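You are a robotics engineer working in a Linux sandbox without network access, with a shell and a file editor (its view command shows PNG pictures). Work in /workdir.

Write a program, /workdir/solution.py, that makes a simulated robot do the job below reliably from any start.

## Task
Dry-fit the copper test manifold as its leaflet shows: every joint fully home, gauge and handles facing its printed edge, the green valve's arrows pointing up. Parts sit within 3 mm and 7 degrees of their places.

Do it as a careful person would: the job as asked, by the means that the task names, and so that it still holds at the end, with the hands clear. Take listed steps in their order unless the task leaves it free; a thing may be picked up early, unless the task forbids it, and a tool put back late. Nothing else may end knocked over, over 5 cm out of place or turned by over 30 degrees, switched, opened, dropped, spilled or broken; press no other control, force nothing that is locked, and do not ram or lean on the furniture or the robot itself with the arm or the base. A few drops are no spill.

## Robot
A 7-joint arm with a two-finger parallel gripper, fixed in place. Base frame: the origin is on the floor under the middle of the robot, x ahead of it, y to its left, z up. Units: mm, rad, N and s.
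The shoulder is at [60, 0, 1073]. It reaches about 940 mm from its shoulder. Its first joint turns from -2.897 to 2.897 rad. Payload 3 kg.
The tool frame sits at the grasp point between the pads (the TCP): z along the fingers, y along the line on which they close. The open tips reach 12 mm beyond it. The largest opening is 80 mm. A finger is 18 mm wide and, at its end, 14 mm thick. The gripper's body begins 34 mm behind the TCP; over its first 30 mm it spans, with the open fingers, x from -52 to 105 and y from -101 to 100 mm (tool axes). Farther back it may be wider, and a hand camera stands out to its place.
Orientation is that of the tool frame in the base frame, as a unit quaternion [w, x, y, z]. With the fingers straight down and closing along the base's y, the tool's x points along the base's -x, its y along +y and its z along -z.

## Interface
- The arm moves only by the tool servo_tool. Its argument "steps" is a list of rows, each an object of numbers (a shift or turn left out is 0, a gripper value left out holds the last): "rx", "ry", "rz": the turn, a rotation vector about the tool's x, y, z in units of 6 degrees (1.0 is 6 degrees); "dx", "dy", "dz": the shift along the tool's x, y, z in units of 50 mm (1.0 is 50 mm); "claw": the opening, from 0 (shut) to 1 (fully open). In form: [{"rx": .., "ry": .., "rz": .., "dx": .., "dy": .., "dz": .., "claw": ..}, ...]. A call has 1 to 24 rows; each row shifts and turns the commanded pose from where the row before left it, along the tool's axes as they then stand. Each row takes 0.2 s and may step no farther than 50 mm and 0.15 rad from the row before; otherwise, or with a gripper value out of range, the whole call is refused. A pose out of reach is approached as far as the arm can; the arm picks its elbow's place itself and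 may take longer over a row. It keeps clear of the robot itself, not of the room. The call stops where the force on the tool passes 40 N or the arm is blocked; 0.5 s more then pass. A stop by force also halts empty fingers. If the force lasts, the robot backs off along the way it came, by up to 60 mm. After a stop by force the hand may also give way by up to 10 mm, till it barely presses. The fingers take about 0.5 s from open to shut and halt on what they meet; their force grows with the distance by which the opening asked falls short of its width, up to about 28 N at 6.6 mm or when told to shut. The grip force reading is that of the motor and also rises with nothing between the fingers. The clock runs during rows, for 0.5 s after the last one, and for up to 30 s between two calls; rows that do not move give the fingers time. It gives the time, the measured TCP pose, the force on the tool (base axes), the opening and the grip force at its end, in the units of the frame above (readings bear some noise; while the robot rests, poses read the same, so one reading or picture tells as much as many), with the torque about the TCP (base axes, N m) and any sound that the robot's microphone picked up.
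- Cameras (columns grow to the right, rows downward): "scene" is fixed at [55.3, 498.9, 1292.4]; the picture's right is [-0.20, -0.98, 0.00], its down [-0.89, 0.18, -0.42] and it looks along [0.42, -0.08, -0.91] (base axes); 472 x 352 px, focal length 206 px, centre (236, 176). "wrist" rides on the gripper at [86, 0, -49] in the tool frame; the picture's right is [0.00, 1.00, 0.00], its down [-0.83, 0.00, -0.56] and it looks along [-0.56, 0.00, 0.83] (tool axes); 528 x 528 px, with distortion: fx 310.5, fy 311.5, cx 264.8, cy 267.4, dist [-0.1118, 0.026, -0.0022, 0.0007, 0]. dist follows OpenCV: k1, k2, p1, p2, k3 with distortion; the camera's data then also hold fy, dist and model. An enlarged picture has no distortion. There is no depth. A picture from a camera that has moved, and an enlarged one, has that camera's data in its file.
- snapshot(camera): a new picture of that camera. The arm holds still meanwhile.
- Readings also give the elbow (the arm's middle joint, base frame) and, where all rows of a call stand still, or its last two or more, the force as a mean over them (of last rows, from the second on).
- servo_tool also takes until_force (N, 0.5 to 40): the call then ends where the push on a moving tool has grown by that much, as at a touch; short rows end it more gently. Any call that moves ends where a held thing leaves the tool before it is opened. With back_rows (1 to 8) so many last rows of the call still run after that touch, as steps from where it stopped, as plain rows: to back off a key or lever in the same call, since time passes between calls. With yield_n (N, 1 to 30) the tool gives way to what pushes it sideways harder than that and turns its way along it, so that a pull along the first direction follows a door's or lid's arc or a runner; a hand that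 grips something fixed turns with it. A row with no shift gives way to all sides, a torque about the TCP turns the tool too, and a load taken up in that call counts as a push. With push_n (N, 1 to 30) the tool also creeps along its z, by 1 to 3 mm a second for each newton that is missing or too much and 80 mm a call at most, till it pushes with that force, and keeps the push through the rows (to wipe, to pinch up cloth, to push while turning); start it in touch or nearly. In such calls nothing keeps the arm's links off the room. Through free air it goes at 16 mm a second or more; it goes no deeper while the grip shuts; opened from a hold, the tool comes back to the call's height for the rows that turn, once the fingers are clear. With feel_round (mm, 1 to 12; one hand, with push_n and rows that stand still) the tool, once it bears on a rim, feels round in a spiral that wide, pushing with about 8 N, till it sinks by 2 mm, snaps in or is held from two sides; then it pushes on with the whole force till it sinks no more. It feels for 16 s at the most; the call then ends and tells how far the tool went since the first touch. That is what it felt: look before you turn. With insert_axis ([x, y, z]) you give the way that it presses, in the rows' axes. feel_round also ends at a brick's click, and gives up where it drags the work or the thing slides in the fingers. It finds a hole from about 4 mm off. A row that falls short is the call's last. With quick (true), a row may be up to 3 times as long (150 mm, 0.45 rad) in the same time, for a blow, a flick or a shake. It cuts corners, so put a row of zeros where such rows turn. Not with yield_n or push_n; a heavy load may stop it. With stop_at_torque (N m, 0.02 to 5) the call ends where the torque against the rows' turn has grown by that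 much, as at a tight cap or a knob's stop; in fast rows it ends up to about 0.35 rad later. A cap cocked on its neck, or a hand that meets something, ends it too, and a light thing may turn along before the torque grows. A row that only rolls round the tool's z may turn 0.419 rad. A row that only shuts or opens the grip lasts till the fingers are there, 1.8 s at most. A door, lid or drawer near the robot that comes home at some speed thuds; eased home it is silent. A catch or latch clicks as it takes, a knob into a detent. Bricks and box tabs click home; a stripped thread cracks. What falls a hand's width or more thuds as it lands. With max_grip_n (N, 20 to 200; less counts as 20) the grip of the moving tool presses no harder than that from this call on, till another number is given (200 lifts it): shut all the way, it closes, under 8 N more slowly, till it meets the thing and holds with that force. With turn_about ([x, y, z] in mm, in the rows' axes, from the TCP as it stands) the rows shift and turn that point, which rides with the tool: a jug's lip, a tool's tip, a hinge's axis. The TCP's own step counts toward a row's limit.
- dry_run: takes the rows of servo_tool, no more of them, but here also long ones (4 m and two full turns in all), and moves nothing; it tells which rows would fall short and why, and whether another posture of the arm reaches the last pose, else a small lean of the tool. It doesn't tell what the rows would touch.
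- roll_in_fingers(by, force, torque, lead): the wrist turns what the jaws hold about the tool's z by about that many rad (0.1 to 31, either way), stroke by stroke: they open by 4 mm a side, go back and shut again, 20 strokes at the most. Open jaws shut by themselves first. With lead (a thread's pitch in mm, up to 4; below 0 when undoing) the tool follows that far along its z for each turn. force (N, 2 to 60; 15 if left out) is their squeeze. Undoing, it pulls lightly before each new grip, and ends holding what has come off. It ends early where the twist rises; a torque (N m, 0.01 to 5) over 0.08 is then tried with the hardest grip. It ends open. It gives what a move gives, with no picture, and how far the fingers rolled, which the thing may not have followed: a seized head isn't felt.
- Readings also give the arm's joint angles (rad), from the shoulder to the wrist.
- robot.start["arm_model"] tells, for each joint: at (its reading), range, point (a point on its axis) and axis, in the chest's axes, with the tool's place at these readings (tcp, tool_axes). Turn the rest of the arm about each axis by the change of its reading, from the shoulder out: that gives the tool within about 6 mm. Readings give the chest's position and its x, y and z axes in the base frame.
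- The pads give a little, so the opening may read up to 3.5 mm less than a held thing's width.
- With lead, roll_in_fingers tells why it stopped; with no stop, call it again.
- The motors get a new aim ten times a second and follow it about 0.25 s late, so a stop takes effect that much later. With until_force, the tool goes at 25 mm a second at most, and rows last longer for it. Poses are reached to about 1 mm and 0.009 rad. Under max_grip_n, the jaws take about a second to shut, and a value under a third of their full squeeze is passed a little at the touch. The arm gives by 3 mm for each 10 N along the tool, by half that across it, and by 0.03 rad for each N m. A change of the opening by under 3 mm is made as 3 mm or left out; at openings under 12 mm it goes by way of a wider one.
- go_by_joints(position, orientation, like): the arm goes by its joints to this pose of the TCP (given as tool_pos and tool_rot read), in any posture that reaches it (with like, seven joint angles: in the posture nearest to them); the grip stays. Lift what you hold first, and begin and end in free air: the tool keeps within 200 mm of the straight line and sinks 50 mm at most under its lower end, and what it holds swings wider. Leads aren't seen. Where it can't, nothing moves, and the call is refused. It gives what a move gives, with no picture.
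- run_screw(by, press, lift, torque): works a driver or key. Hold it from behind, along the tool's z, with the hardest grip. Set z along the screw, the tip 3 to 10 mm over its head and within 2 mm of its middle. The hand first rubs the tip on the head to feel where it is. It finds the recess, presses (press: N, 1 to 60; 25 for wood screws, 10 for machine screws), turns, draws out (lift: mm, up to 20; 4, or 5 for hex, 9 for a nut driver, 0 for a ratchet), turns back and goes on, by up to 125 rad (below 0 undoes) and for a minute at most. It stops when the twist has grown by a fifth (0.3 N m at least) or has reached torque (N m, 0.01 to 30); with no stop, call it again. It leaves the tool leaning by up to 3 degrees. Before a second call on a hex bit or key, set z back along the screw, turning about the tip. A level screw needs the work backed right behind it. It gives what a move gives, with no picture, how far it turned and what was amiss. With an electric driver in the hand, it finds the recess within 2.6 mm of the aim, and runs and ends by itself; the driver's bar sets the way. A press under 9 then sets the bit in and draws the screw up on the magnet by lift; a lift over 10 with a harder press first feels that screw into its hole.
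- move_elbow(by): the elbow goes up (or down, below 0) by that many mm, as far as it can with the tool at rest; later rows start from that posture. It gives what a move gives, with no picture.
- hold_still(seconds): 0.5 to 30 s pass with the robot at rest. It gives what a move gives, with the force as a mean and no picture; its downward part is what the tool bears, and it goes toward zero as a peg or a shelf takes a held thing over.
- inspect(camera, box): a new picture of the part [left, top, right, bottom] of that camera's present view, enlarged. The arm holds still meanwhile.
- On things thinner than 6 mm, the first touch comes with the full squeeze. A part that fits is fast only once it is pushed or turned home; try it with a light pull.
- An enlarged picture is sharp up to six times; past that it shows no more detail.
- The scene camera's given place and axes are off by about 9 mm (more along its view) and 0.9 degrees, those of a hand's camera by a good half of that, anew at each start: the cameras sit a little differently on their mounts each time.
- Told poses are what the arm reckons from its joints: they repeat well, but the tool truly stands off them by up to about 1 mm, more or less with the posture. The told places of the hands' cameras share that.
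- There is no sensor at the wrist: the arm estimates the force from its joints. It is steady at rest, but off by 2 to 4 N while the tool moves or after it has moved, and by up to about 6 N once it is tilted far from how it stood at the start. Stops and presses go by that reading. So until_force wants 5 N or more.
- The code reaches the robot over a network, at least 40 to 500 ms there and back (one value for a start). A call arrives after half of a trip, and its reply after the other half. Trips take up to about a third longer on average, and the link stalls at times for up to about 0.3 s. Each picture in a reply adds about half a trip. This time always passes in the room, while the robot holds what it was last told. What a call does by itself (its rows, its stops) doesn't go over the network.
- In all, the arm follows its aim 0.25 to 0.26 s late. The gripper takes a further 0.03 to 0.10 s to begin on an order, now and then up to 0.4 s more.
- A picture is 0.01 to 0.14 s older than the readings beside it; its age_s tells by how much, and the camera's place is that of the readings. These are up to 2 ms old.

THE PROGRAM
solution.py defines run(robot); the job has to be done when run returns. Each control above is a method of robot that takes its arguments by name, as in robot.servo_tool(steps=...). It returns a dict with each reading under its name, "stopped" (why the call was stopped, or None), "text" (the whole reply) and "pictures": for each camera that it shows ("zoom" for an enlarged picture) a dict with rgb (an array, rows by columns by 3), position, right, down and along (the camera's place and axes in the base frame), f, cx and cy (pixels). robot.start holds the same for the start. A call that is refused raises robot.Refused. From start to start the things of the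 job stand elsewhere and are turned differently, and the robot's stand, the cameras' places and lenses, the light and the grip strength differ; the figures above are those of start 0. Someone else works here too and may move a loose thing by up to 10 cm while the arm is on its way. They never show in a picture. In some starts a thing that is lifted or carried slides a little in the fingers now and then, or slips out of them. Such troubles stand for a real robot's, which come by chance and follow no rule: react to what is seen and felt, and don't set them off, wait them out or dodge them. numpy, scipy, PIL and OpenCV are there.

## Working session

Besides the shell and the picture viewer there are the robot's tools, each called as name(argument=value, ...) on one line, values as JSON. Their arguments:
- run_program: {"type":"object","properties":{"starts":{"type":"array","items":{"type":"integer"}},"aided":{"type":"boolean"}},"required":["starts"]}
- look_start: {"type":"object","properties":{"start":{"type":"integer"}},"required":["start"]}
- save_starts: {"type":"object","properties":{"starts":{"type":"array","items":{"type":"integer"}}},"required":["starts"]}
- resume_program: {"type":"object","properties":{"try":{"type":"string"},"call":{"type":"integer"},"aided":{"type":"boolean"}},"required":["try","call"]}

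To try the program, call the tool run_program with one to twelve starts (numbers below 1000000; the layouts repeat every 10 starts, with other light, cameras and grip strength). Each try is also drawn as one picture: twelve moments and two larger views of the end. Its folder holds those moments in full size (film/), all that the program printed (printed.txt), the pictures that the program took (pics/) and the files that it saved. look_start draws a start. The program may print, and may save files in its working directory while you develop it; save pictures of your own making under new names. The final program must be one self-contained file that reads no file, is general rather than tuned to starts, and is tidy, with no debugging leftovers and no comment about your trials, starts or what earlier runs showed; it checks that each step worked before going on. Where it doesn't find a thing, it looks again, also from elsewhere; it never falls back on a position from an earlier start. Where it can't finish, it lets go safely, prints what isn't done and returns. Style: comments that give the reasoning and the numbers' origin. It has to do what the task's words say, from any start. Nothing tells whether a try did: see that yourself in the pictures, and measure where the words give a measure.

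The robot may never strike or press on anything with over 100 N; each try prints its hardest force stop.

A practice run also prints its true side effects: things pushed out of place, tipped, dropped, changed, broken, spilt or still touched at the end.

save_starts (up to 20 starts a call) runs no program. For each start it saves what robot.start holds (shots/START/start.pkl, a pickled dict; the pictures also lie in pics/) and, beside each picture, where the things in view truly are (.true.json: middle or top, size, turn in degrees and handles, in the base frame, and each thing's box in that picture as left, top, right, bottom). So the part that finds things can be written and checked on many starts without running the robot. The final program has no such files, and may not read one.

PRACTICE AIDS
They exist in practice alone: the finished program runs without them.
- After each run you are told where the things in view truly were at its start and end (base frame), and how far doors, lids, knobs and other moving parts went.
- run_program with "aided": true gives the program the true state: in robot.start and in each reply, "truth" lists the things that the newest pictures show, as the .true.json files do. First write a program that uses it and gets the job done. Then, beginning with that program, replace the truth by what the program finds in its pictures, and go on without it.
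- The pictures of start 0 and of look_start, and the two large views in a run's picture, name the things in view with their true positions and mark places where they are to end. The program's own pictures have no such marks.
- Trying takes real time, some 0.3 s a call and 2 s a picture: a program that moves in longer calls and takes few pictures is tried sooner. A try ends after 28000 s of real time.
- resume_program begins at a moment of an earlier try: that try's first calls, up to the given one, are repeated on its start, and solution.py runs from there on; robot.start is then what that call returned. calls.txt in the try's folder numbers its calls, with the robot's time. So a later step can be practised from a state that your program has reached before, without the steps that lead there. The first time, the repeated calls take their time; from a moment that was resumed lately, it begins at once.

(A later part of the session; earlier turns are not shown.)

resume_program(try="058_start7346", call=213)

```text
start 7346: the program ran to its end; ended at 453 s after 2 calls; force stops 0; side effects: mf ball1 is still touched; picture: runs/059_start7346/film.png
truly, at the start (base frame, mm): short copper riser middle [45.0, 468.0, 755.0], turned -4.0 degrees; blue ball cock middle [199.0, 365.0, 760.0], turned -72.0 degrees; short copper riser middle [93.0, 511.0, 755.0], turned -60.0 degrees; manifold gauge middle [604.0, 222.0, 788.0], turned 69.0 degrees; medium copper riser middle [231.0, 749.0, 785.0], turned -51.0 degrees; wheel valve middle [538.0, 59.0, 757.0], turned -14.0 degrees; medium copper riser middle [196.0, 792.0, 785.0], turned -51.0 degrees; check valve middle [269.0, 273.0, 759.0], turned -120.0 degrees; short copper riser middle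 [280.0, 383.0, 755.0], turned 26.0 degrees; return bend middle [45.0, 568.0, 763.0], turned -163.0 degrees; long copper riser middle [162.0, 835.0, 821.0], turned -51.0 degrees; short copper riser middle [93.0, 665.0, 773.0], turned -176.0 degrees; blue ball cock middle [408.0, 284.0, 760.0], turned -23.0 degrees; short copper riser middle [114.0, 829.0, 773.0], turned 0.0 degrees; air silencer middle [320.0, 345.0, 755.0], turned -72.0 degrees
truly, at the end (base frame, mm): short copper riser middle [45.0, 468.0, 755.0], turned -4.0 degrees; blue ball cock middle [199.0, 365.0, 760.0], turned -72.0 degrees; short copper riser middle [93.0, 511.0, 755.0], turned -60.0 degrees; manifold gauge middle [604.0, 222.0, 788.0], turned 69.0 degrees; medium copper riser middle [293.0, 569.0, 809.0], turned -171.0 degrees; wheel valve middle [538.0, 59.0, 757.0], turned -14.0 degrees; hose tail middle [-12.0, 797.0, 755.0], turned -52.0 degrees; medium copper riser middle [347.0, 516.0, 809.0], turned 11.0 degrees; check valve middle [269.0, 273.0, 759.0], turned -120.0 degrees; short copper riser middle [240.0, 622.0, 797.0], turned -67.0 degrees; return bend middle [45.0, 568.0, 763.0], turned -163.0 degrees; long copper riser middle [400.0, 463.0, 845.0], turned -31.0 degrees; short copper riser middle [453.0, 410.0, 797.0], turned -99.0 degrees; blue ball cock middle [409.0, 285.0, 944.0], turned -23.0 degrees; short copper riser middle [114.0, 829.0, 773.0], turned 0.0 degrees; air silencer middle [320.0, 345.0, 755.0], turned -72.0 degrees
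t 451.8
tool_pos [412.2, 293.0, 967.5]
tool_rot [0.002, 0.829, -0.559, 0.002]
grip_width 20.8
grip_force 28.1
force [1.0, 1.2, -2.5]
stopped None
t: 451.8
tool_pos: [412.2, 293.0, 967.5]
tool_rot: [0.002, 0.829, -0.559, 0.002]
force: [1.0, 1.2, -2.5]
wrist_torque: [-0.09, 0.07, -0.16]
grip_width: 20.8
grip_force: 28.1
joint angles: [1.286, -0.136, -0.593, 2.494, -0.115, 0.768, -1.175]
elbow: [111.1, 11.1, 1395.0]
joints allow a turn about the tool's z of: [3.316, -3.142]
chest position: [-0.0, 0.0, 1073.0]
chest axes: [[1.0, 0.0, -0.0001], [0.0, 1.0, 0.0], [0.0001, 0.0, 1.0]]
```

resume_program(try="058_start7346", call=214)

```text
start 7346: the program ran to its end; ended at 457 s after 2 calls; force stops 0; side effects: mf ball1 is still touched; picture: runs/060_start7346/film.png
truly, at the start (base frame, mm): short copper riser middle [45.0, 468.0, 755.0], turned -4.0 degrees; blue ball cock middle [199.0, 365.0, 760.0], turned -72.0 degrees; short copper riser middle [93.0, 511.0, 755.0], turned -60.0 degrees; manifold gauge middle [604.0, 222.0, 788.0], turned 69.0 degrees; medium copper riser middle [231.0, 749.0, 785.0], turned -51.0 degrees; wheel valve middle [538.0, 59.0, 757.0], turned -14.0 degrees; medium copper riser middle [196.0, 792.0, 785.0], turned -51.0 degrees; check valve middle [269.0, 273.0, 759.0], turned -120.0 degrees; short copper riser middle [280.0, 383.0, 755.0], turned 26.0 degrees; return bend middle [45.0, 568.0, 763.0], turned -163.0 degrees; long copper riser middle [162.0, 835.0, 821.0], turned -51.0 degrees; short copper riser middle [93.0, 665.0, 773.0], turned -176.0 degrees; blue ball cock middle [408.0, 284.0, 760.0], turned -23.0 degrees; short copper riser middle [114.0, 829.0, 773.0], turned 0.0 degrees; air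 silencer middle [320.0, 345.0, 755.0], turned -72.0 degrees
truly, at the end (base frame, mm): blue ball cock middle [199.0, 365.0, 760.0], turned -72.0 degrees; short copper riser middle [93.0, 511.0, 755.0], turned -60.0 degrees; manifold gauge middle [604.0, 222.0, 788.0], turned 69.0 degrees; medium copper riser middle [293.0, 569.0, 809.0], turned -171.0 degrees; wheel valve middle [538.0, 59.0, 757.0], turned -14.0 degrees; hose tail middle [-12.0, 797.0, 755.0], turned -52.0 degrees; medium copper riser middle [347.0, 516.0, 809.0], turned 11.0 degrees; check valve middle [269.0, 273.0, 759.0], turned -120.0 degrees; short copper riser middle [240.0, 622.0, 797.0], turned -67.0 degrees; return bend middle [45.0, 568.0, 763.0], turned -163.0 degrees; long copper riser middle [400.0, 463.0, 845.0], turned -31.0 degrees; short copper riser middle [453.0, 410.0, 797.0], turned -99.0 degrees; blue ball cock middle [234.0, 616.0, 945.0], turned -45.0 degrees; short copper riser middle [114.0, 829.0, 773.0], turned 0.0 degrees; air silencer middle [320.0, 345.0, 755.0], turned -72.0 degrees; pipe board middle [122.0, 732.0, 747.0], turned -51.0 degrees
t 456.0
tool_pos [240.6, 622.3, 969.6]
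tool_rot [0.0, 0.707, -0.707, 0.0]
grip_width 20.8
grip_force 28.1
force [4.1, 2.0, -0.4]
stopped None
t: 456.0
tool_pos: [240.6, 622.3, 969.6]
tool_rot: [0.0, 0.707, -0.707, 0.0]
force: [4.1, 2.0, -0.4]
wrist_torque: [-0.12, 0.28, -0.1]
grip_width: 20.8
grip_force: 28.1
joint angles: [1.576, 0.419, -0.321, 1.787, 0.159, 0.96, -0.382]
elbow: [85.1, 200.1, 1330.0]
joints allow a turn about the tool's z of: [2.793, -3.491]
chest position: [-0.0, 0.0, 1073.0]
chest axes: [[1.0, 0.0, 0.0], [0.0, 1.0, 0.0], [0.0, 0.0, 1.0]]
```

```bash
cd /workdir && cp dev/bak/final_057.py solution.py
```

```text
(no output)
```

```bash
cd /workdir && for d in $(ls runs | grep -E '^0(2|3|4|5)[0-9]_'); do n=$(grep -c "^Set back.*slipped out" runs/$d/printed.txt); c=$(wc -l < runs/$d/calls.txt); e=$(tail -1 runs/$d/printed.txt | cut -c1-40); [ $c -gt 300 ] && echo "$d calls=$c slips=$n $(grep '^Set back.*slipped out' runs/$d/printed.txt | sed 's/Set back: the //; s/ slipped.*//' | tr '\n' ',') $e"; done | awk '{print}' | cut -c1-130
```

```text
020_start25 calls=634 slips=0  fitted 7 calls 1 real 1 cpu 1
021_start60 calls=608 slips=0  fitted 16 calls 608 real 816 cpu 147
021_start61 calls=629 slips=0  fitted 16 calls 629 real 873 cpu 173
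021_start62 calls=702 slips=0  fitted 16 calls 702 real 940 cpu 184
021_start63 calls=615 slips=0  fitted 16 calls 615 real 855 cpu 143
021_start68 calls=616 slips=0  fitted 16 calls 616 real 864 cpu 158
021_start69 calls=349 slips=0  fitted 0 calls 349 real 911 cpu 384
022_start62 calls=912 slips=0  fitted 16 calls 210 real 674 cpu 16
023_start62 calls=954 slips=0  fitted 16 calls 252 real 178 cpu 11
024_start64 calls=641 slips=0  fitted 16 calls 641 real 903 cpu 166
024_start65 calls=699 slips=0  fitted 16 calls 699 real 977 cpu 157
024_start66 calls=588 slips=0  fitted 16 calls 588 real 828 cpu 151
024_start67 calls=712 slips=0  fitted 11 calls 712 real 1188 cpu 304
024_start69 calls=637 slips=0  fitted 16 calls 637 real 877 cpu 162
024_start72 calls=808 slips=0  fitted 16 calls 808 real 1000 cpu 178
025_start67 calls=1396 slips=0  fitted 12 calls 932 real 1667 cpu 449
026_start67 calls=740 slips=0  fitted 16 calls 276 real 317 cpu 94
028_start73 calls=647 slips=0  fitted 16 calls 647 real 777 cpu 167
028_start77 calls=617 slips=0  fitted 16 calls 617 real 753 cpu 155
028_start78 calls=611 slips=0  fitted 16 calls 611 real 800 cpu 152
028_start80 calls=621 slips=0  fitted 16 calls 621 real 782 cpu 150
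028_start81 calls=647 slips=0  fitted 16 calls 647 real 845 cpu 166
028_start82 calls=633 slips=0  fitted 16 calls 634 real 749 cpu 160
029_start80 calls=656 slips=0  fitted 12 calls 227 real 473 cpu 7
030_start80 calls=686 slips=0  fitted 12 calls 257 real 186 cpu 4
031_start80 calls=688 slips=0  fitted 12 calls 259 real 244 cpu 5
032_start94 calls=910 slips=0  fitted 14 calls 910 real 1081 cpu 237
033_start94 calls=733 slips=0  fitted 16 calls 147 real 623 cpu 22
034_start101 calls=651 slips=1 wheel valve, fitted 16 calls 651 real 840 cpu 169
034_start103 calls=598 slips=0  fitted 11 calls 598 real 966 cpu 317
034_start104 calls=655 slips=1 check valve, fitted 16 calls 655 real 843 cpu 160
034_start105 calls=769 slips=1 short riser, fitted 16 calls 769 real 925 cpu 172
034_start106 calls=599 slips=0  fitted 16 calls 599 real 857 cpu 144
034_start109 calls=639 slips=0  fitted 16 calls 639 real 873 cpu 144
035_start110 calls=619 slips=0  fitted 16 calls 619 real 862 cpu 158
035_start112 calls=614 slips=0  fitted 16 calls 614 real 803 cpu 154
035_start113 calls=735 slips=0  fitted 16 calls 735 real 1065 cpu 173
035_start115 calls=1340 slips=3 return bend,return bend,return bend, fitted 15 calls 1341 real 1628 cpu 352
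035_start117 calls=598 slips=1 medium riser, fitted 16 calls 598 real 826 cpu 163
035_start118 calls=650 slips=0  fitted 16 calls 650 real 882 cpu 154
036_start115 calls=676 slips=0  fitted 16 calls 58 real 503 cpu 13
037_start120 calls=687 slips=2 short riser,return bend, fitted 16 calls 687 real 954 cpu 164
037_start124 calls=605 slips=0  fitted 16 calls 605 real 912 cpu 139
037_start126 calls=988 slips=5 short riser,check valve,short riser,long riser,check valve, fitted 16 calls 988 real 1503 cpu 331
037_start127 calls=727 slips=0  fitted 16 calls 727 real 1169 cpu 243
037_start129 calls=658 slips=0  fitted 16 calls 658 real 941 cpu 150
038_start126 calls=915 slips=0  fitted 16 calls 106 real 645 cpu 22
039_start126 calls=1646 slips=1 hose tail, fitted 16 calls 759 real 975 cpu 174
040_start130 calls=647 slips=0  fitted 16 calls 647 real 977 cpu 198
040_start131 calls=753 slips=1 short riser, fitted 7 calls 753 real 1305 cpu 400
040_start132 calls=662 slips=0  fitted 16 calls 662 real 953 cpu 187
040_start133 calls=786 slips=1 silencer, fitted 16 calls 786 real 1227 cpu 223
040_start134 calls=597 slips=0  fitted 16 calls 597 real 942 cpu 189
041_start131 calls=644 slips=1 long riser, fitted 11 calls 185 real 628 cpu 224
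042_start131 calls=1356 slips=0  fitted 16 calls 809 real 1394 cpu 698
043_start135 calls=616 slips=0  fitted 16 calls 616 real 772 cpu 189
043_start136 calls=561 slips=0  fitted 16 calls 561 real 683 cpu 176
043_start137 calls=703 slips=0  fitted 16 calls 703 real 802 cpu 205
043_start138 calls=641 slips=0  fitted 16 calls 641 real 788 cpu 205
043_start139 calls=651 slips=0  fitted 16 calls 651 real 758 cpu 170
044_start140 calls=654 slips=0  fitted 16 calls 654 real 791 cpu 156
044_start141 calls=732 slips=3 short riser,medium riser,short riser, fitted 16 calls 732 real 952 cpu 220
044_start142 calls=658 slips=0  fitted 16 calls 659 real 765 cpu 157
044_start143 calls=662 slips=0  fitted 16 calls 662 real 757 cpu 154
044_start144 calls=626 slips=0  fitted 16 calls 626 real 813 cpu 154
045_start205 calls=712 slips=0  The manifold is dry-fitted and checked.
045_start206 calls=617 slips=0  The manifold is dry-fitted and checked.
045_start207 calls=658 slips=0  The manifold is dry-fitted and checked.
045_start208 calls=668 slips=1 short riser, The manifold is dry-fitted and checked.
045_start209 calls=665 slips=1 ball cock, The manifold is dry-fitted and checked.
046_start210 calls=644 slips=0  The manifold is dry-fitted and checked.
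046_start211 calls=871 slips=2 short riser,short riser, The manifold is dry-fitted and checked.
046_start212 calls=1058 slips=3 short riser,short riser,return bend, The manifold is dry-fitted and checked.
046_start213 calls=644 slips=0  The manifold is dry-fitted and checked.
046_start214 calls=832 slips=3 return bend,wheel valve,hose tail, The manifold is dry-fitted and checked.
047_start3310 calls=659 slips=1 check valve, The manifold is dry-fitted and checked.
047_start3311 calls=628 slips=1 ball cock, The manifold is dry-fitted and checked.
047_start3312 calls=757 slips=2 long riser,wheel valve, The manifold is dry-fitted and checked.
047_start3313 calls=682 slips=0  The manifold is dry-fitted and checked.
047_start3314 calls=613 slips=0  The manifold is dry-fitted and checked.
048_start3312 calls=660 slips=2 check valve,check valve, fitted 16 calls 660 real 729 cpu 160
048_start3313 calls=666 slips=0  fitted 16 calls 666 real 700 cpu 160
049_start3313 calls=1029 slips=0  later [-0.2  -3.59]
050_start5120 calls=585 slips=0  The manifold is dry-fitted and checked.
050_start5121 calls=645 slips=1 ball cock, The manifold is dry-fitted and checked.
050_start5122 calls=795 slips=0  The manifold is dry-fitted and checked.
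050_start5123 calls=643 slips=0  The manifold is dry-fitted and checked.
050_start5124 calls=593 slips=0  The manifold is dry-fitted and checked.
051_start5125 calls=705 slips=4 wheel valve,hose tail,hose tail,short riser, The manifold is dry-fitted and checked.
051_start5126 calls=645 slips=2 check valve,hose tail, The manifold is dry-fitted and checked.
051_start5127 calls=715 slips=1 gauge, The manifold is dry-fitted and checked.
051_start5128 calls=647 slips=0  The manifold is dry-fitted and checked.
051_start5129 calls=512 slips=2 long riser,check valve, Not done: the short riser over socket 5,
052_start5129 calls=500 slips=0  roll 3.39 [ 0.06 -0.18 -0.11  2.14 -0.02
053_start5129 calls=552 slips=0  <run_path>.Mishap: the arm was stopped o
054_start5122 calls=642 slips=0  {'name': 'hose tail', 'centre': [409.0, 
055_start5122 calls=587 slips=0  {'name': 'hose tail', 'centre': [557.0, 
056_start6235 calls=666 slips=1 return bend, The manifold is dry-fitted and checked.
056_start6236 calls=704 slips=3 short riser,ball cock,short riser, The manifold is dry-fitted and checked.
056_start6237 calls=657 slips=1 silencer, The manifold is dry-fitted and checked.
056_start6238 calls=458 slips=2 long riser,check valve, Not done: the check valve over socket 3,
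056_start6239 calls=604 slips=0  The manifold is dry-fitted and checked.
057_start7340 calls=728 slips=0  The manifold is dry-fitted and checked.
057_start7341 calls=696 slips=1 short riser, The manifold is dry-fitted and checked.
057_start7342 calls=623 slips=0  The manifold is dry-fitted and checked.
057_start7343 calls=753 slips=1 short riser, The manifold is dry-fitted and checked.
057_start7348 calls=625 slips=0  The manifold is dry-fitted and checked.
058_start7344 calls=599 slips=0  The manifold is dry-fitted and checked.
058_start7345 calls=662 slips=0  The manifold is dry-fitted and checked.
058_start7346 calls=476 slips=1 ball cock, Not done: the ball cock over socket 5, t
058_start7347 calls=601 slips=0  The manifold is dry-fitted and checked.
058_start7349 calls=616 slips=0  The manifold is dry-fitted and checked.
```

```bash
cd /workdir && for d in 049_start3313 054_start5122 055_start5122; do echo == $d; wc -l runs/$d/printed.txt; cut -c1-170 runs/$d/printed.txt | tail -45; done; awk 'length<200' runs/055_start5122/solution.py | tail -70
```

```text
== 049_start3313
31 runs/049_start3313/printed.txt
the gauge over socket 1 [-0.81 -1.19] T:[-0.7  0.5  0.3]
gauge ov ps -4 w 22.0 held at [-0.  -3.6] f [-2.  3.  3.] -> [-1.29 -2.23] T:[-2.7  1.5  0.3]
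gauge ov ps 0.7 w 22.0 held at [0.  0.2] f [-2. -2.  6.] -> [-0.3  -1.47] T:[-0.7  0.5  0.3]
gauge ov ps 0.7 w 22.0 held at [ 0.  -0.1] f [-3. -1.  2.] -> [-1.35 -2.58] T:[-2.7  1.5  0.3]
gauge ov ps -4 w 22.0 held at [ 0.1 -4.2] f [-1.  4.  3.] -> [-1.81 -2.61] T:[-2.7  1.5  0.3]
gauge ov ps 3 w 22.0 held at [0.1 1.6] f [-4. -5.  6.] -> [-0.77 -1.34] T:[-0.7  0.5  0.3]
gauge ov ps -4 w 22.0 held at [ 0.5 -3.8] f [-5. -0.  3.] -> [-1.54 -2.39] T:[-2.7  1.5  0.3]
gauge ov sp 0.7 w 22.0 held at [-1.   1.2] f [-0. -4. 14.] -> [-0.33 -1.67] T:[-0.7  0.5  0.3]
gauge ov ps -4 w 22.0 held at [ 0.5 -4.4] f [-2.  3.  3.] -> [-1.77 -2.28] T:[-2.7  1.5  0.3]
gauge ov sp 3 w 22.0 held at [-0.9  3.1] f [-4. -3. 11.] -> [-0.54 -1.36] T:[-0.7  0.5  0.3]
gauge ov ps -4 w 22.0 held at [-0.2 -4.2] f [-2.  4.  2.] -> [-1.52 -2.59] T:[-2.7  1.5  0.3]
gauge ov s 3 w 22.0 held at [-0.1  2.2] f [-4. -3.  2.] -> [-0.48 -0.94] T:[-0.7  0.5  0.3]
gauge ov s 5 w 22.0 held at [-0.4  3.1] f [-4. -3.  4.] -> [-0.32 -0.7 ] T:[-0.7  0.5  0.3]
gauge ov ls 1 w 22.0 held at [-0.6  1.2] f [-1. -1.  0.] -> [-0.58 -0.51] T:[-0.7  0.5  0.3]
later [-0.72 -0.16]
the silencer over socket 5 [-0.52 -1.66] T:[-1.6  0.5 -0.1]
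silencer ps -4 w 24.0 held at [-0.4 -3.9] f [-3.  2.  2.] -> [-0.54 -1.59] T:[-1.6  0.5 -0.1]
silencer ps 0.7 w 24.0 held at [-0.1 -0.3] f [-3. -0.  4.] -> [-0.66 -1.37] T:[-0.6  1.5 -0.1]
silencer ps 3 w 24.0 held at [0.2 2. ] f [-4. -1.  4.] -> [-0.13 -1.26] T:[-0.6  0.5 -0.1]
silencer sp 3 w 24.0 held at [-0.1  4.5] f [-2. -1. 16.] -> [-0.68 -1.43] T:[-0.6  1.5 -0.1]
silencer s 3 w 24.0 held at [0.9 2.8] f [-1. -2.  4.] -> [-0.53 -1.28] T:[-0.6  0.5 -0.1]
silencer ls 1 w 24.0 held at [-0.3  1.6] f [-2. -1.  3.] -> [ 0.33 -0.5 ] T:[-0.6  0.5 -0.1]
later [-0.08 -0.6 ]
the hose tail over socket 2 [-1.08 -3.63] T:[-2.7  1.5  0.1]
hose tai ps -4 w 22.0 held at [ 0. -4.] f [-6.  2.  0.] -> [ 0.13 -3.41] T:[-2.7  0.5  0.1]
hose tai ps 0.7 w 22.0 held at [-0.1 -0.5] f [-2. -0.  2.] -> [-0.88 -3.52] T:[-2.7  0.5  0.1]
hose tai ps 3 w 22.0 held at [-0.3  1.5] f [-2. -2.  2.] -> [-0.13 -3.69] T:[-2.7  0.5  0.1]
hose tai sp 3 w 22.0 held at [0.  3.4] f [-1. -5. 13.] -> [ 0.27 -3.4 ] T:[-2.7  0.5  0.1]
hose tai s 3 w 22.0 held at [0.5 1.8] f [-3. -3.  1.] -> [ 0.64 -3.6 ] T:[-2.7 -0.5  0.1]
hose tai ls 1 w 22.0 held at [-1.   1.4] f [-2.  1.  3.] -> [ 0.18 -3.11] T:[-2.7 -0.5  0.1]
later [-0.2  -3.59]
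== 054_start5122
2 runs/054_start5122/printed.txt
{'name': 'wheel valve', 'centre': [533.0, 95.0, 864.0], 'size': [51.0, 73.0, 56.0], 'yaw': -90.0, 'tilt': 6, 'foot_top_z': [832.0, 896.0]}
{'name': 'hose tail', 'centre': [409.0, 200.0, 755.0], 'size': [23.0, 20.0, 50.0], 'yaw': -141.0, 'tilt': 0, 'foot_top_z': [730.0, 780.0]}
== 055_start5122
2 runs/055_start5122/printed.txt
{'name': 'wheel valve', 'centre': [535.0, 92.0, 856.0], 'size': [51.0, 73.0, 56.0], 'yaw': -82.0, 'tilt': 2, 'foot_top_z': [827.0, 886.0]}
{'name': 'hose tail', 'centre': [557.0, 95.0, 892.0], 'size': [23.0, 20.0, 50.0], 'yaw': -178.0, 'tilt': 2, 'foot_top_z': [867.0, 917.0]}
def run(robot):
    r = robot.snapshot(camera='scene')
    T = r['truth']; T = T['things'] if isinstance(T, dict) else T
    for t in T:
        if t['name'] in ('wheel valve', 'hose tail'):
            print({k: v for k, v in t.items() if k != 'box'})
```

```bash
cd /workdir && sed -n 470,790p src/i_job.py
```

```text
            return shifted(goal, (plate.pose - self.scene.manifold.pose)[:3, 3])
        mouths = []
        for below in slot.below:
            part = self.scene.fitted[below]
            seen = polish(part, [view], self.things(part) + [self.arm.load], SWAYING, (2, 1, 0.5))
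            before, now = (apply(T, Z * (part.kind.height - JOINT / 2)) for T in (part.pose, seen.pose))
            mouths.append(before + np.clip(now - before, -1.6, 1.6))    # more than that is the picture's error
            log('joint', (seen.centre - part.centre)[:2], seen.merit, self.scene.local(mouths[-1])[:2])  # dev
        turn = np.eye(3)
        if len(mouths) == 2:
            turn = rot(Z * wrap(heading(mouths[1] - mouths[0]) - heading(self.scene.manifold.pose[:3, 0])))
        return pose(turn @ goal[:3, :3], np.append(np.mean(mouths, 0)[:2], goal[2, 3]))

    def line_up(self, slot, nominal):
        """Holds the load just over its joint, by sight. Gives the pose in which it's home."""
        arm = self.arm
        for _ in range(5):
            view = self.check_load(apply(nominal, [(x, 0, 0) for x in slot.joints]))
            if arm.held.merit < CLEARLY:
                raise Mishap(f'the {slot.kind.name} cannot be made out in the fingers')
            goal = self.joint_pose(slot, nominal, view)
            tool = goal @ inverse(arm.held.pose)
            if self.planner.slack(tool[None], hand_points(arm.loose_opening), self.things())[0] < -2.5:
                raise Mishap(f'the {slot.kind.name} has slid too far in the fingers')
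            if angle_between(arm.load.pose[:3, 2], goal[:3, 2]) > 0.2:
                self.carry(nominal, LIFT)       # so wide a turn of the hand needs a planned way
                continue
            hover = shifted(tool, Z * (JOINT + HOVER))
            off = np.abs(hover - arm.tool)[:3].dot([30, 30, 30, 1]).max()
            arm.settle(hover)
            if off < 5:
                return goal
        raise Mishap(f'the {slot.kind.name} keeps moving in the fingers')

    def push_home(self, goal):
        """Lowers the load into its joint by touch. Gives how far it stays above the goal."""
        arm = self.arm

        def proud():
            return arm.load.pose[2, 3] - goal[2, 3]

        def press(within):
            if 0.8 < proud() < within:
                arm.feel(line(arm.tool, shifted(arm.tool, -Z * (proud() + 7)), 1), 16)
                log('push', proud(), arm.now['force'], (arm.load.pose - goal)[:2, 3])  # dev

        arm.feel(line(arm.tool, shifted(arm.tool, -Z * (proud() + 9)), 2), 7)
        log('touch', proud(), arm.now['force'])  # dev
        press(JOINT - 6)
        if proud() > 5:
            arm.servo([{}, {}], push_n=12, feel_round=5, insert_axis=(-Z @ arm.tool[:3, :3]).tolist())
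            log('round', proud(), (arm.load.pose - goal)[:2, 3], arm.now['stopped'])  # dev
            press(JOINT - 4)
        return proud()

    def lean_of(self, slot, part):
        """How far a fitted part's axis, at half its height, lies beside its place."""
        middle = Z * part.kind.height / 2
        return (apply(part.pose, middle) - apply(self.slot_pose(slot), middle)) * (X + Y)

    def set_upright(self, slot):
        """Each joint has a degree of play, and a stack may stay as it's left. So the load is let go
        over its socket, or rather behind it, since the handles pull toward the printed edge. On top
        of a ball cock's stack, it takes some 3 mm to rock all four joints back against that."""
        behind = 3 + self.reseated[slot] / 2 if slot.kind in OVER_COCKS else 0.7
        if slot.below:
            way = behind * self.scene.manifold.pose[:3, 1] - self.lean_of(slot, self.arm.load)
            self.arm.shift(unit(way) * min(np.linalg.norm(way), behind + 3.5))

    def insert(self, slot, nominal):
        """Carries the load over its joint, lines it up and pushes it home."""
        arm = self.arm
        self.carry(nominal, LIFT)
        for highest in (5, 5, JOINT / 2):
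            goal = self.line_up(slot, nominal)
            arm.shift(-Z * (HOVER - 4))
            # Well in, it's safe to let go; whether it's fully home is then seen from the side. It may sit
            # higher in the hand than the picture told, but if it meets nothing, it has missed the joint.
            if -7 < self.push_home(goal) < highest:
                self.set_upright(slot)
                self.scene.fitted[slot] = Thing(slot.kind, goal)
                return self.withdraw()
            arm.shift(Z * max(goal[2, 3] + JOINT + HOVER - arm.load.pose[2, 3], 1))
        self.scene.sound -= set(slot.below)
        raise Mishap(f'{slot.name} would not go home')

    # ---- checking

    def measure(self, slot, least=0.4):
        """Looks at a fitted part from the side, where its height shows; at least this share of its
        edges and colours must be there. Gives how far it stands above its place, how far it's
        turned, and the views."""
        scene, part = self.scene, self.scene.fitted[slot]
        views = self.tour(part.centre, 2, (230, 320), (25, 40), part.kind.shape.reach + 25, part)
        seen = on_joint(part, views, self.things(part))
        _, right = scene.shows(seen, views, instead_of=part)
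        fault = inverse(self.slot_pose(slot)) @ seen.pose
        turn = 0.0 if part.kind.spins or part.kind is BEND else heading(fault[:3, 0])
        log('verify', slot.name, fault[:3, 3], np.degrees(fault[:2, 2]), np.degrees(turn), seen.merit, right, tr(seen), tr(Thing(seen.kind, self.slot_pose(slot))))  # dev
        if min(seen.merit, right) < least:
            scene.forget(part)
            self.search_near(part.centre)
            raise Mishap(f'{slot.name} is not in its joint')
        scene.fitted[slot] = seen
        if part.kind is CHECK and arrow_vote(seen, views, self.things(seen)) < 0:
            scene.forget(seen)
            scene.loose.append(seen)
            raise Mishap("the check valve's arrows point down")
        return fault[2, 3], turn, views

    def reseat(self, slot, move, high, turn, views):
        """Takes hold of a fitted part where it is, turns it back, pushes it down and sets it upright."""
        arm, part = self.arm, move.part
        self.grasp(move, views)
        try:
            axis = pose(p=part.centre * Z + part.pose[:3, 3] * (X + Y))
            turns = pose(rot(np.outer(np.linspace(0, -turn, int(abs(turn) / 0.03) + 2), Z)))
            path = axis @ turns @ inverse(axis) @ arm.tool
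            slack = self.planner.slack(path, hand_points(arm.loose_opening), self.things())
            free = np.logical_and.accumulate(slack > -1)
            if free.sum() > 1:
                arm.feel(path[free], 12)
            arm.feel(line(arm.tool, shifted(arm.tool, -Z * (high + 7)), 1), 20 if high > 1 else 7)
            self.set_upright(slot)
        finally:
            self.scene.fitted[slot] = arm.load
            self.withdraw()

    def make_sure(self, slot):
        """Checks a fitted part, and puts it right where it is if the hand can. A long twist would
        drag the parts below along, so such a part is fitted anew."""
        for tries_left in (2, 1, 0):
            high, turn, views = self.measure(slot)
            part, fault = self.scene.fitted[slot], max(high / 3, abs(turn) / np.radians(7))
            # The fault is a share of what the task allows; half of that is worth a correction. So is a lean
            # at the top of a stack, but for the handwheel's, whose weight takes up all play at once.
            leans = part.kind in OVER_COCKS and np.linalg.norm(self.lean_of(slot, part)) > 2
            worth_it = abs(turn) < 0.35 and (fault >= 0.5 or (leans and self.reseated[slot] < 3))
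            if not (worth_it and tries_left and (move := self.planner.plan(part, self.things(part)))):
                break
            self.reseated[slot] += 1
            self.reseat(slot, move, high, turn, views)
        # The measure may be off by a degree or so. That margin is given up only after several corrections.
        if fault > (0.65 if self.reseated[slot] < 4 else 0.9):
            self.reseated[slot] += 1
            self.take_down(slot)
            raise Mishap(f'{slot.name} is out of place and has to be fitted anew')
        self.scene.sound.add(slot)

    def take_down(self, slot):
        """One step toward emptying a slot: what stands on its part or hems it in comes off first."""
        while above := [other for other in self.scene.fitted if slot in other.below]:
            slot = above[0]
        part = self.scene.fitted[slot]
        self.set_aside(self.blocker(part, lambda things: self.planner.take(part, things, 6)) or part)

    # ---- the steps

    def handle(self, move, views, slot=None):
        """Picks a part up and puts it into a slot, or else on the bench."""
        log('move', bool(slot), move.cost, move.width, move.skew, inverse(move.grip)[:3, 3].round(), 'lean', [round(np.degrees(angle_between((T @ move.grip)[:3, 2], -Z))) for T in (move.source, move.goal)])  # dev
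        self.pick_up(move, views)
        if slot:
            self.insert(slot, move.goal)
        else:
            self.put_down(move.goal)

    def look_over(self, part):
        """A close look at a loose or fitted part that is to be taken away. Gives it afresh, and the views."""
        scene = self.scene
        slot = scene.slot_of(part)
        log('aside', part.kind.name, slot and slot.name)  # dev
        if not slot:
            return self.examine(part)
        *_, views = self.measure(slot)
        scene.sound -= set(slot.below)
        return scene.fitted[slot], views

    def set_aside(self, part):
        """Takes a part out of the way, also one that is already fitted."""
        part, views = self.look_over(part)
        move, _ = self.plan_move(part)
        if move is None:
            raise Mishap(f'the hand cannot get at the {part.kind.name}')
        self.handle(move, views)

    def push(self, part, way, riser):
        """Pushes a part with the fingertips, or borrows a riser for that."""
        if riser is None:
            self.nudge(part, way)
            return self.arm.open(80)
        riser, views = self.look_over(riser)
        slot, move = self.scene.slot_of(riser), self.planner.plan(riser, self.things(riser))
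        if move is None:
            raise Mishap(f'the hand cannot get at the {riser.kind.name}')
        self.pick_up(move, views)
        self.check_load()
        self.nudge(part, way)
        self.check_load()
        if slot:
            self.insert(slot, pose(rot(Z * heading(move.source[:3, 0])), self.slot_pose(slot)[:3, 3]))
        else:
            self.unload()

    def free(self, part):
        """One step toward getting at a part: another is taken away, or else it's pushed."""
        planner, hindered = self.planner, []
        other = self.blocker(part, lambda things: planner.take(part, things, 6))
        for riser, stick in [] if other else self.pushers(part):
            for way in self.pushes(part, stick)[:6]:
                if planner.plan_push(part, way, self.things(part, riser), stick) is not None:
                    return self.push(part, way, riser)
                hindered.append((way, riser, stick))
        for way, riser, stick in hindered:
            other = other or self.blocker(
                part, lambda things: planner.plan_push(part, way, [t for t in things if t is not riser], stick))
        if other is None:
            self.stalls += 1
            planner.refused.clear()     # what failed before gets another chance
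            raise Mishap(f'the hand cannot get at the {part.kind.name}')
        self.set_aside(other)

    def take_stock(self, slot):
        """Seeks missing parts at once, since the stacks may later hem them in. One that slipped over
        its joint may have dropped into it, so the slot itself is looked at first."""
        scene = self.scene

        def none_at_hand():
            return scene.missing()[slot.kind] == scene.wanted(slot.kind)

        self.unfound &= scene.missing()
        if slot.kind in scene.missing() - self.unfound or none_at_hand():
            scene.fitted[slot] = Thing(slot.kind, self.slot_pose(slot))
            try:
                return self.measure(slot, 0.6)
            except Mishap:
                scene.fitted.pop(slot, None)
        if scene.missing() - self.unfound or none_at_hand():
            self.search_all()
        if none_at_hand():
            raise Lost(f'no {slot.kind.name} can be found')

    def advance(self, slot):
        """One move of one part toward filling the slot."""
        self.take_stock(slot)
        if slot in self.scene.fitted:
            return
        # A part that is being freed comes first, or else what was taken off for it would be put back.
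        # If nothing helps there, the slot's own part has its turn; it may then serve as a stick.
        part = self.choose(slot.kind)
        if self.stalls < 2:
            part = self.trapped if self.trapped in self.scene.loose else self.in_the_way(part) or part
        part, views = self.examine(part)
        move, direct = self.plan_move(part, slot)
        self.trapped = None if move else part
        if move is None:
            return self.free(part)
        self.handle(move, views, slot if direct else None)
        if direct:
            self.stalls = 0

    def step(self, slot):
        """One step toward having a slot filled and checked."""
        arm = self.arm
        try:
            if arm.held:
                self.unload()
            elif slot in self.scene.fitted:
                self.make_sure(slot)
            else:
                self.advance(slot)
        except Dropped:
            where = arm.load.centre
            arm.open(80)
            self.search_near(where)
            raise

    def build(self):
        """Always works at the first slot that isn't filled and checked. Later work may turn a handle
        or lift a joint, so it ends with an inspection in which nothing has to be touched. The top
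        parts' heights tell of all the joints below them."""
        if not any(attempt(self.get_bearings) for _ in range(3)):
            raise Lost('the bench could not be surveyed')
        telling = {s for s in SLOTS if not s.kind.spins or all(s not in other.below for other in SLOTS)}
        steps = Counter()
        while True:
            self.touched = False
            while slot := next((slot for slot in SLOTS if slot not in self.scene.sound), None):
                log('=====', slot.name, self.arm.now['t'])  # dev
                steps[slot] += 1
                if steps[slot] > 25:
                    raise Lost(f'{slot.name} could not be fitted')
                attempt(self.step, slot)
            if not self.touched:
                return
            log('===== inspection', self.arm.now['t'])  # dev
            self.scene.sound -= telling

    def stand_clear(self):
        """Leaves the hand empty, high over the bench."""
        arm = self.arm
        if arm.held and not attempt(self.unload):
            # Straight down, till something bears the load.
            attempt(arm.feel, line(arm.tool, shifted(arm.tool, Z * (self.scene.bench - arm.tool[2, 3])), 2), 6)
            attempt(self.withdraw)
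        attempt(arm.rise, self.things())


def run(robot):
    job = Job(robot)
    try:
        job.build()
    except Lost as trouble:
        print(f'Stopped, since {trouble}.')
    job.stand_clear()
    undone = [slot.name for slot in SLOTS if not job.scene or slot not in job.scene.sound]
    print('Not done: ' + ', '.join(undone) + '.' if undone else 'The manifold is dry-fitted and checked.')
    finish(job)  # dev
```

```bash
cd /workdir && awk 'length<200' dev/exp_lean.py | head -90; ls dev; cat dev/build.sh; nproc
```

```text
"""Dry-fits the copper test manifold as its leaflet shows.

Every part is modelled as a few coloured solids. The hand camera is calibrated on the manifold;
parts are then sought by their colours and placed by laying their models' edges on the pictures.
The slots are filled in the leaflet's order, one move at a time: look at the part afresh, choose
a grip and a way that are clear, measure how it sits in the fingers, push it home by touch, and
check it from the side. A part that lies, or is the wrong way up, is first turned on the bench.
After any mishap the program looks again and carries on from what it sees.
"""

import sys  # dev
from collections import Counter, namedtuple
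from functools import lru_cache
from itertools import product

import cv2
import numpy as np
from scipy import ndimage
from scipy.spatial import cKDTree
from scipy.spatial.transform import Rotation

# ----------------------------------------------------------------------------- geometry
# A pose is a 4 x 4 matrix; lengths are in mm and angles in rad.

X, Y, Z = np.eye(3)
CUBE = np.array([[x, y, z] for x in (-1, 1) for y in (-1, 1) for z in (-1, 1)], float)


def unit(v):
    v = np.asarray(v, float)
    return v / np.maximum(np.linalg.norm(v, axis=-1, keepdims=True), 1e-12)


def rot(vector):
    return Rotation.from_rotvec(np.array(vector, float)).as_matrix()


def rotvec(R):
    return Rotation.from_matrix(R).as_rotvec()


def pose(R=np.eye(3), p=(0, 0, 0)):
    R, p = np.asarray(R, float), np.asarray(p, float)
    T = np.zeros(np.broadcast_shapes(R.shape[:-2], p.shape[:-1]) + (4, 4))
    T[..., :3, :3], T[..., :3, 3], T[..., 3, 3] = R, p, 1
    return T


def inverse(T):
    Rt = np.swapaxes(T[..., :3, :3], -1, -2)
    return pose(Rt, -(Rt @ T[..., :3, 3:])[..., 0])


def apply(T, points):
    return np.asarray(points, float) @ np.swapaxes(T[..., :3, :3], -1, -2) + (
        T[:3, 3] if T.ndim == 2 else T[..., None, :3, 3])


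def shifted(T, by):
    return pose(T[..., :3, :3], T[..., :3, 3] + by)


def frame_along(axis):
    """Some rotation whose z is the given axis."""
    z = unit(axis)
    x = unit(np.cross(Y if abs(z[1]) < 0.9 else X, z))
    return np.column_stack([x, np.cross(z, x), z])


def angle_between(a, b):
    return np.arccos(np.clip(np.sum(unit(a) * unit(b), -1), -1, 1))


def wrap(angle):
    return (angle + np.pi) % (2 * np.pi) - np.pi


def heading(v):
    return np.arctan2(v[1], v[0])


class Cone:
    """A cone or cylinder from a to b. `rims` lists the circles (0 at a, 1 at b; radius) that
    show as edges; `sides` is False where the true outline is not round (a hexagon, say); `bore`
    is the radius of a hole along it."""

    def __init__(self, a, b, ra, rb, colour, rims=None, sides=True, bore=-np.inf):
        a, b = np.array(a, float), np.array(b, float)
        self.frame, self.length = pose(frame_along(b - a), a), np.linalg.norm(b - a)
        self.ra, self.rb, self.bore, self.colour, self.sides = ra, rb, bore, colour, sides
bak
build.sh
c1.py
c2.py
c3.py
cal9.pkl
cal_x.pkl
cover.py
dial0.pkl
dial1.pkl
dlib.py
e1.py
ed.py
exp1.py
exp2.py
exp3.py
exp4.py
exp_lean.py
f1.py
f2.py
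f3.py
g1.py
g10.py
g11.py
g12.py
g13.py
g2.py
g3.py
g4.py
g4_0.txt
g4_1.txt
g5.py
g6.py
g7.py
g8.py
g9.py
h1.py
h10.py
h11.py
h12.py
h2.py
h3.py
h4.py
h5.py
h6.py
h7.py
h8.py
h9.py
hooks.py
inhand0.pkl
inhand1.pkl
k1.py
k10.py
k11.py
k12.py
k2.py
k3.py
k4.py
k5.py
k6.py
k7.py
k8.py
k9.py
lean.py
lean2.py
lean3.py
lean4.py
lint.py
ls_truth.py
m1.py
m2.py
m3.py
m4.py
m5.py
m6.py
m7.py
merits.py
mfit.py
mkfinal.py
mkresume.py
mont.py
scene10.pkl
scene11.pkl
scene12.pkl
scene13.pkl
scene14.pkl
scene15.pkl
scene16.pkl
scene17.pkl
scene18.pkl
scene19.pkl
t.py
t2.py
t3.py
th.py
truth.py
v.py
w.py
w2.py
w3.py
w4.py
w5.py
w6.py
x1.py
x2lib.py
xlib.py
#!/bin/bash
cd /workdir; cat src/*.py dev/hooks.py $@ > solution.py; python -c "import ast;ast.parse(open('solution.py').read())"
2
```

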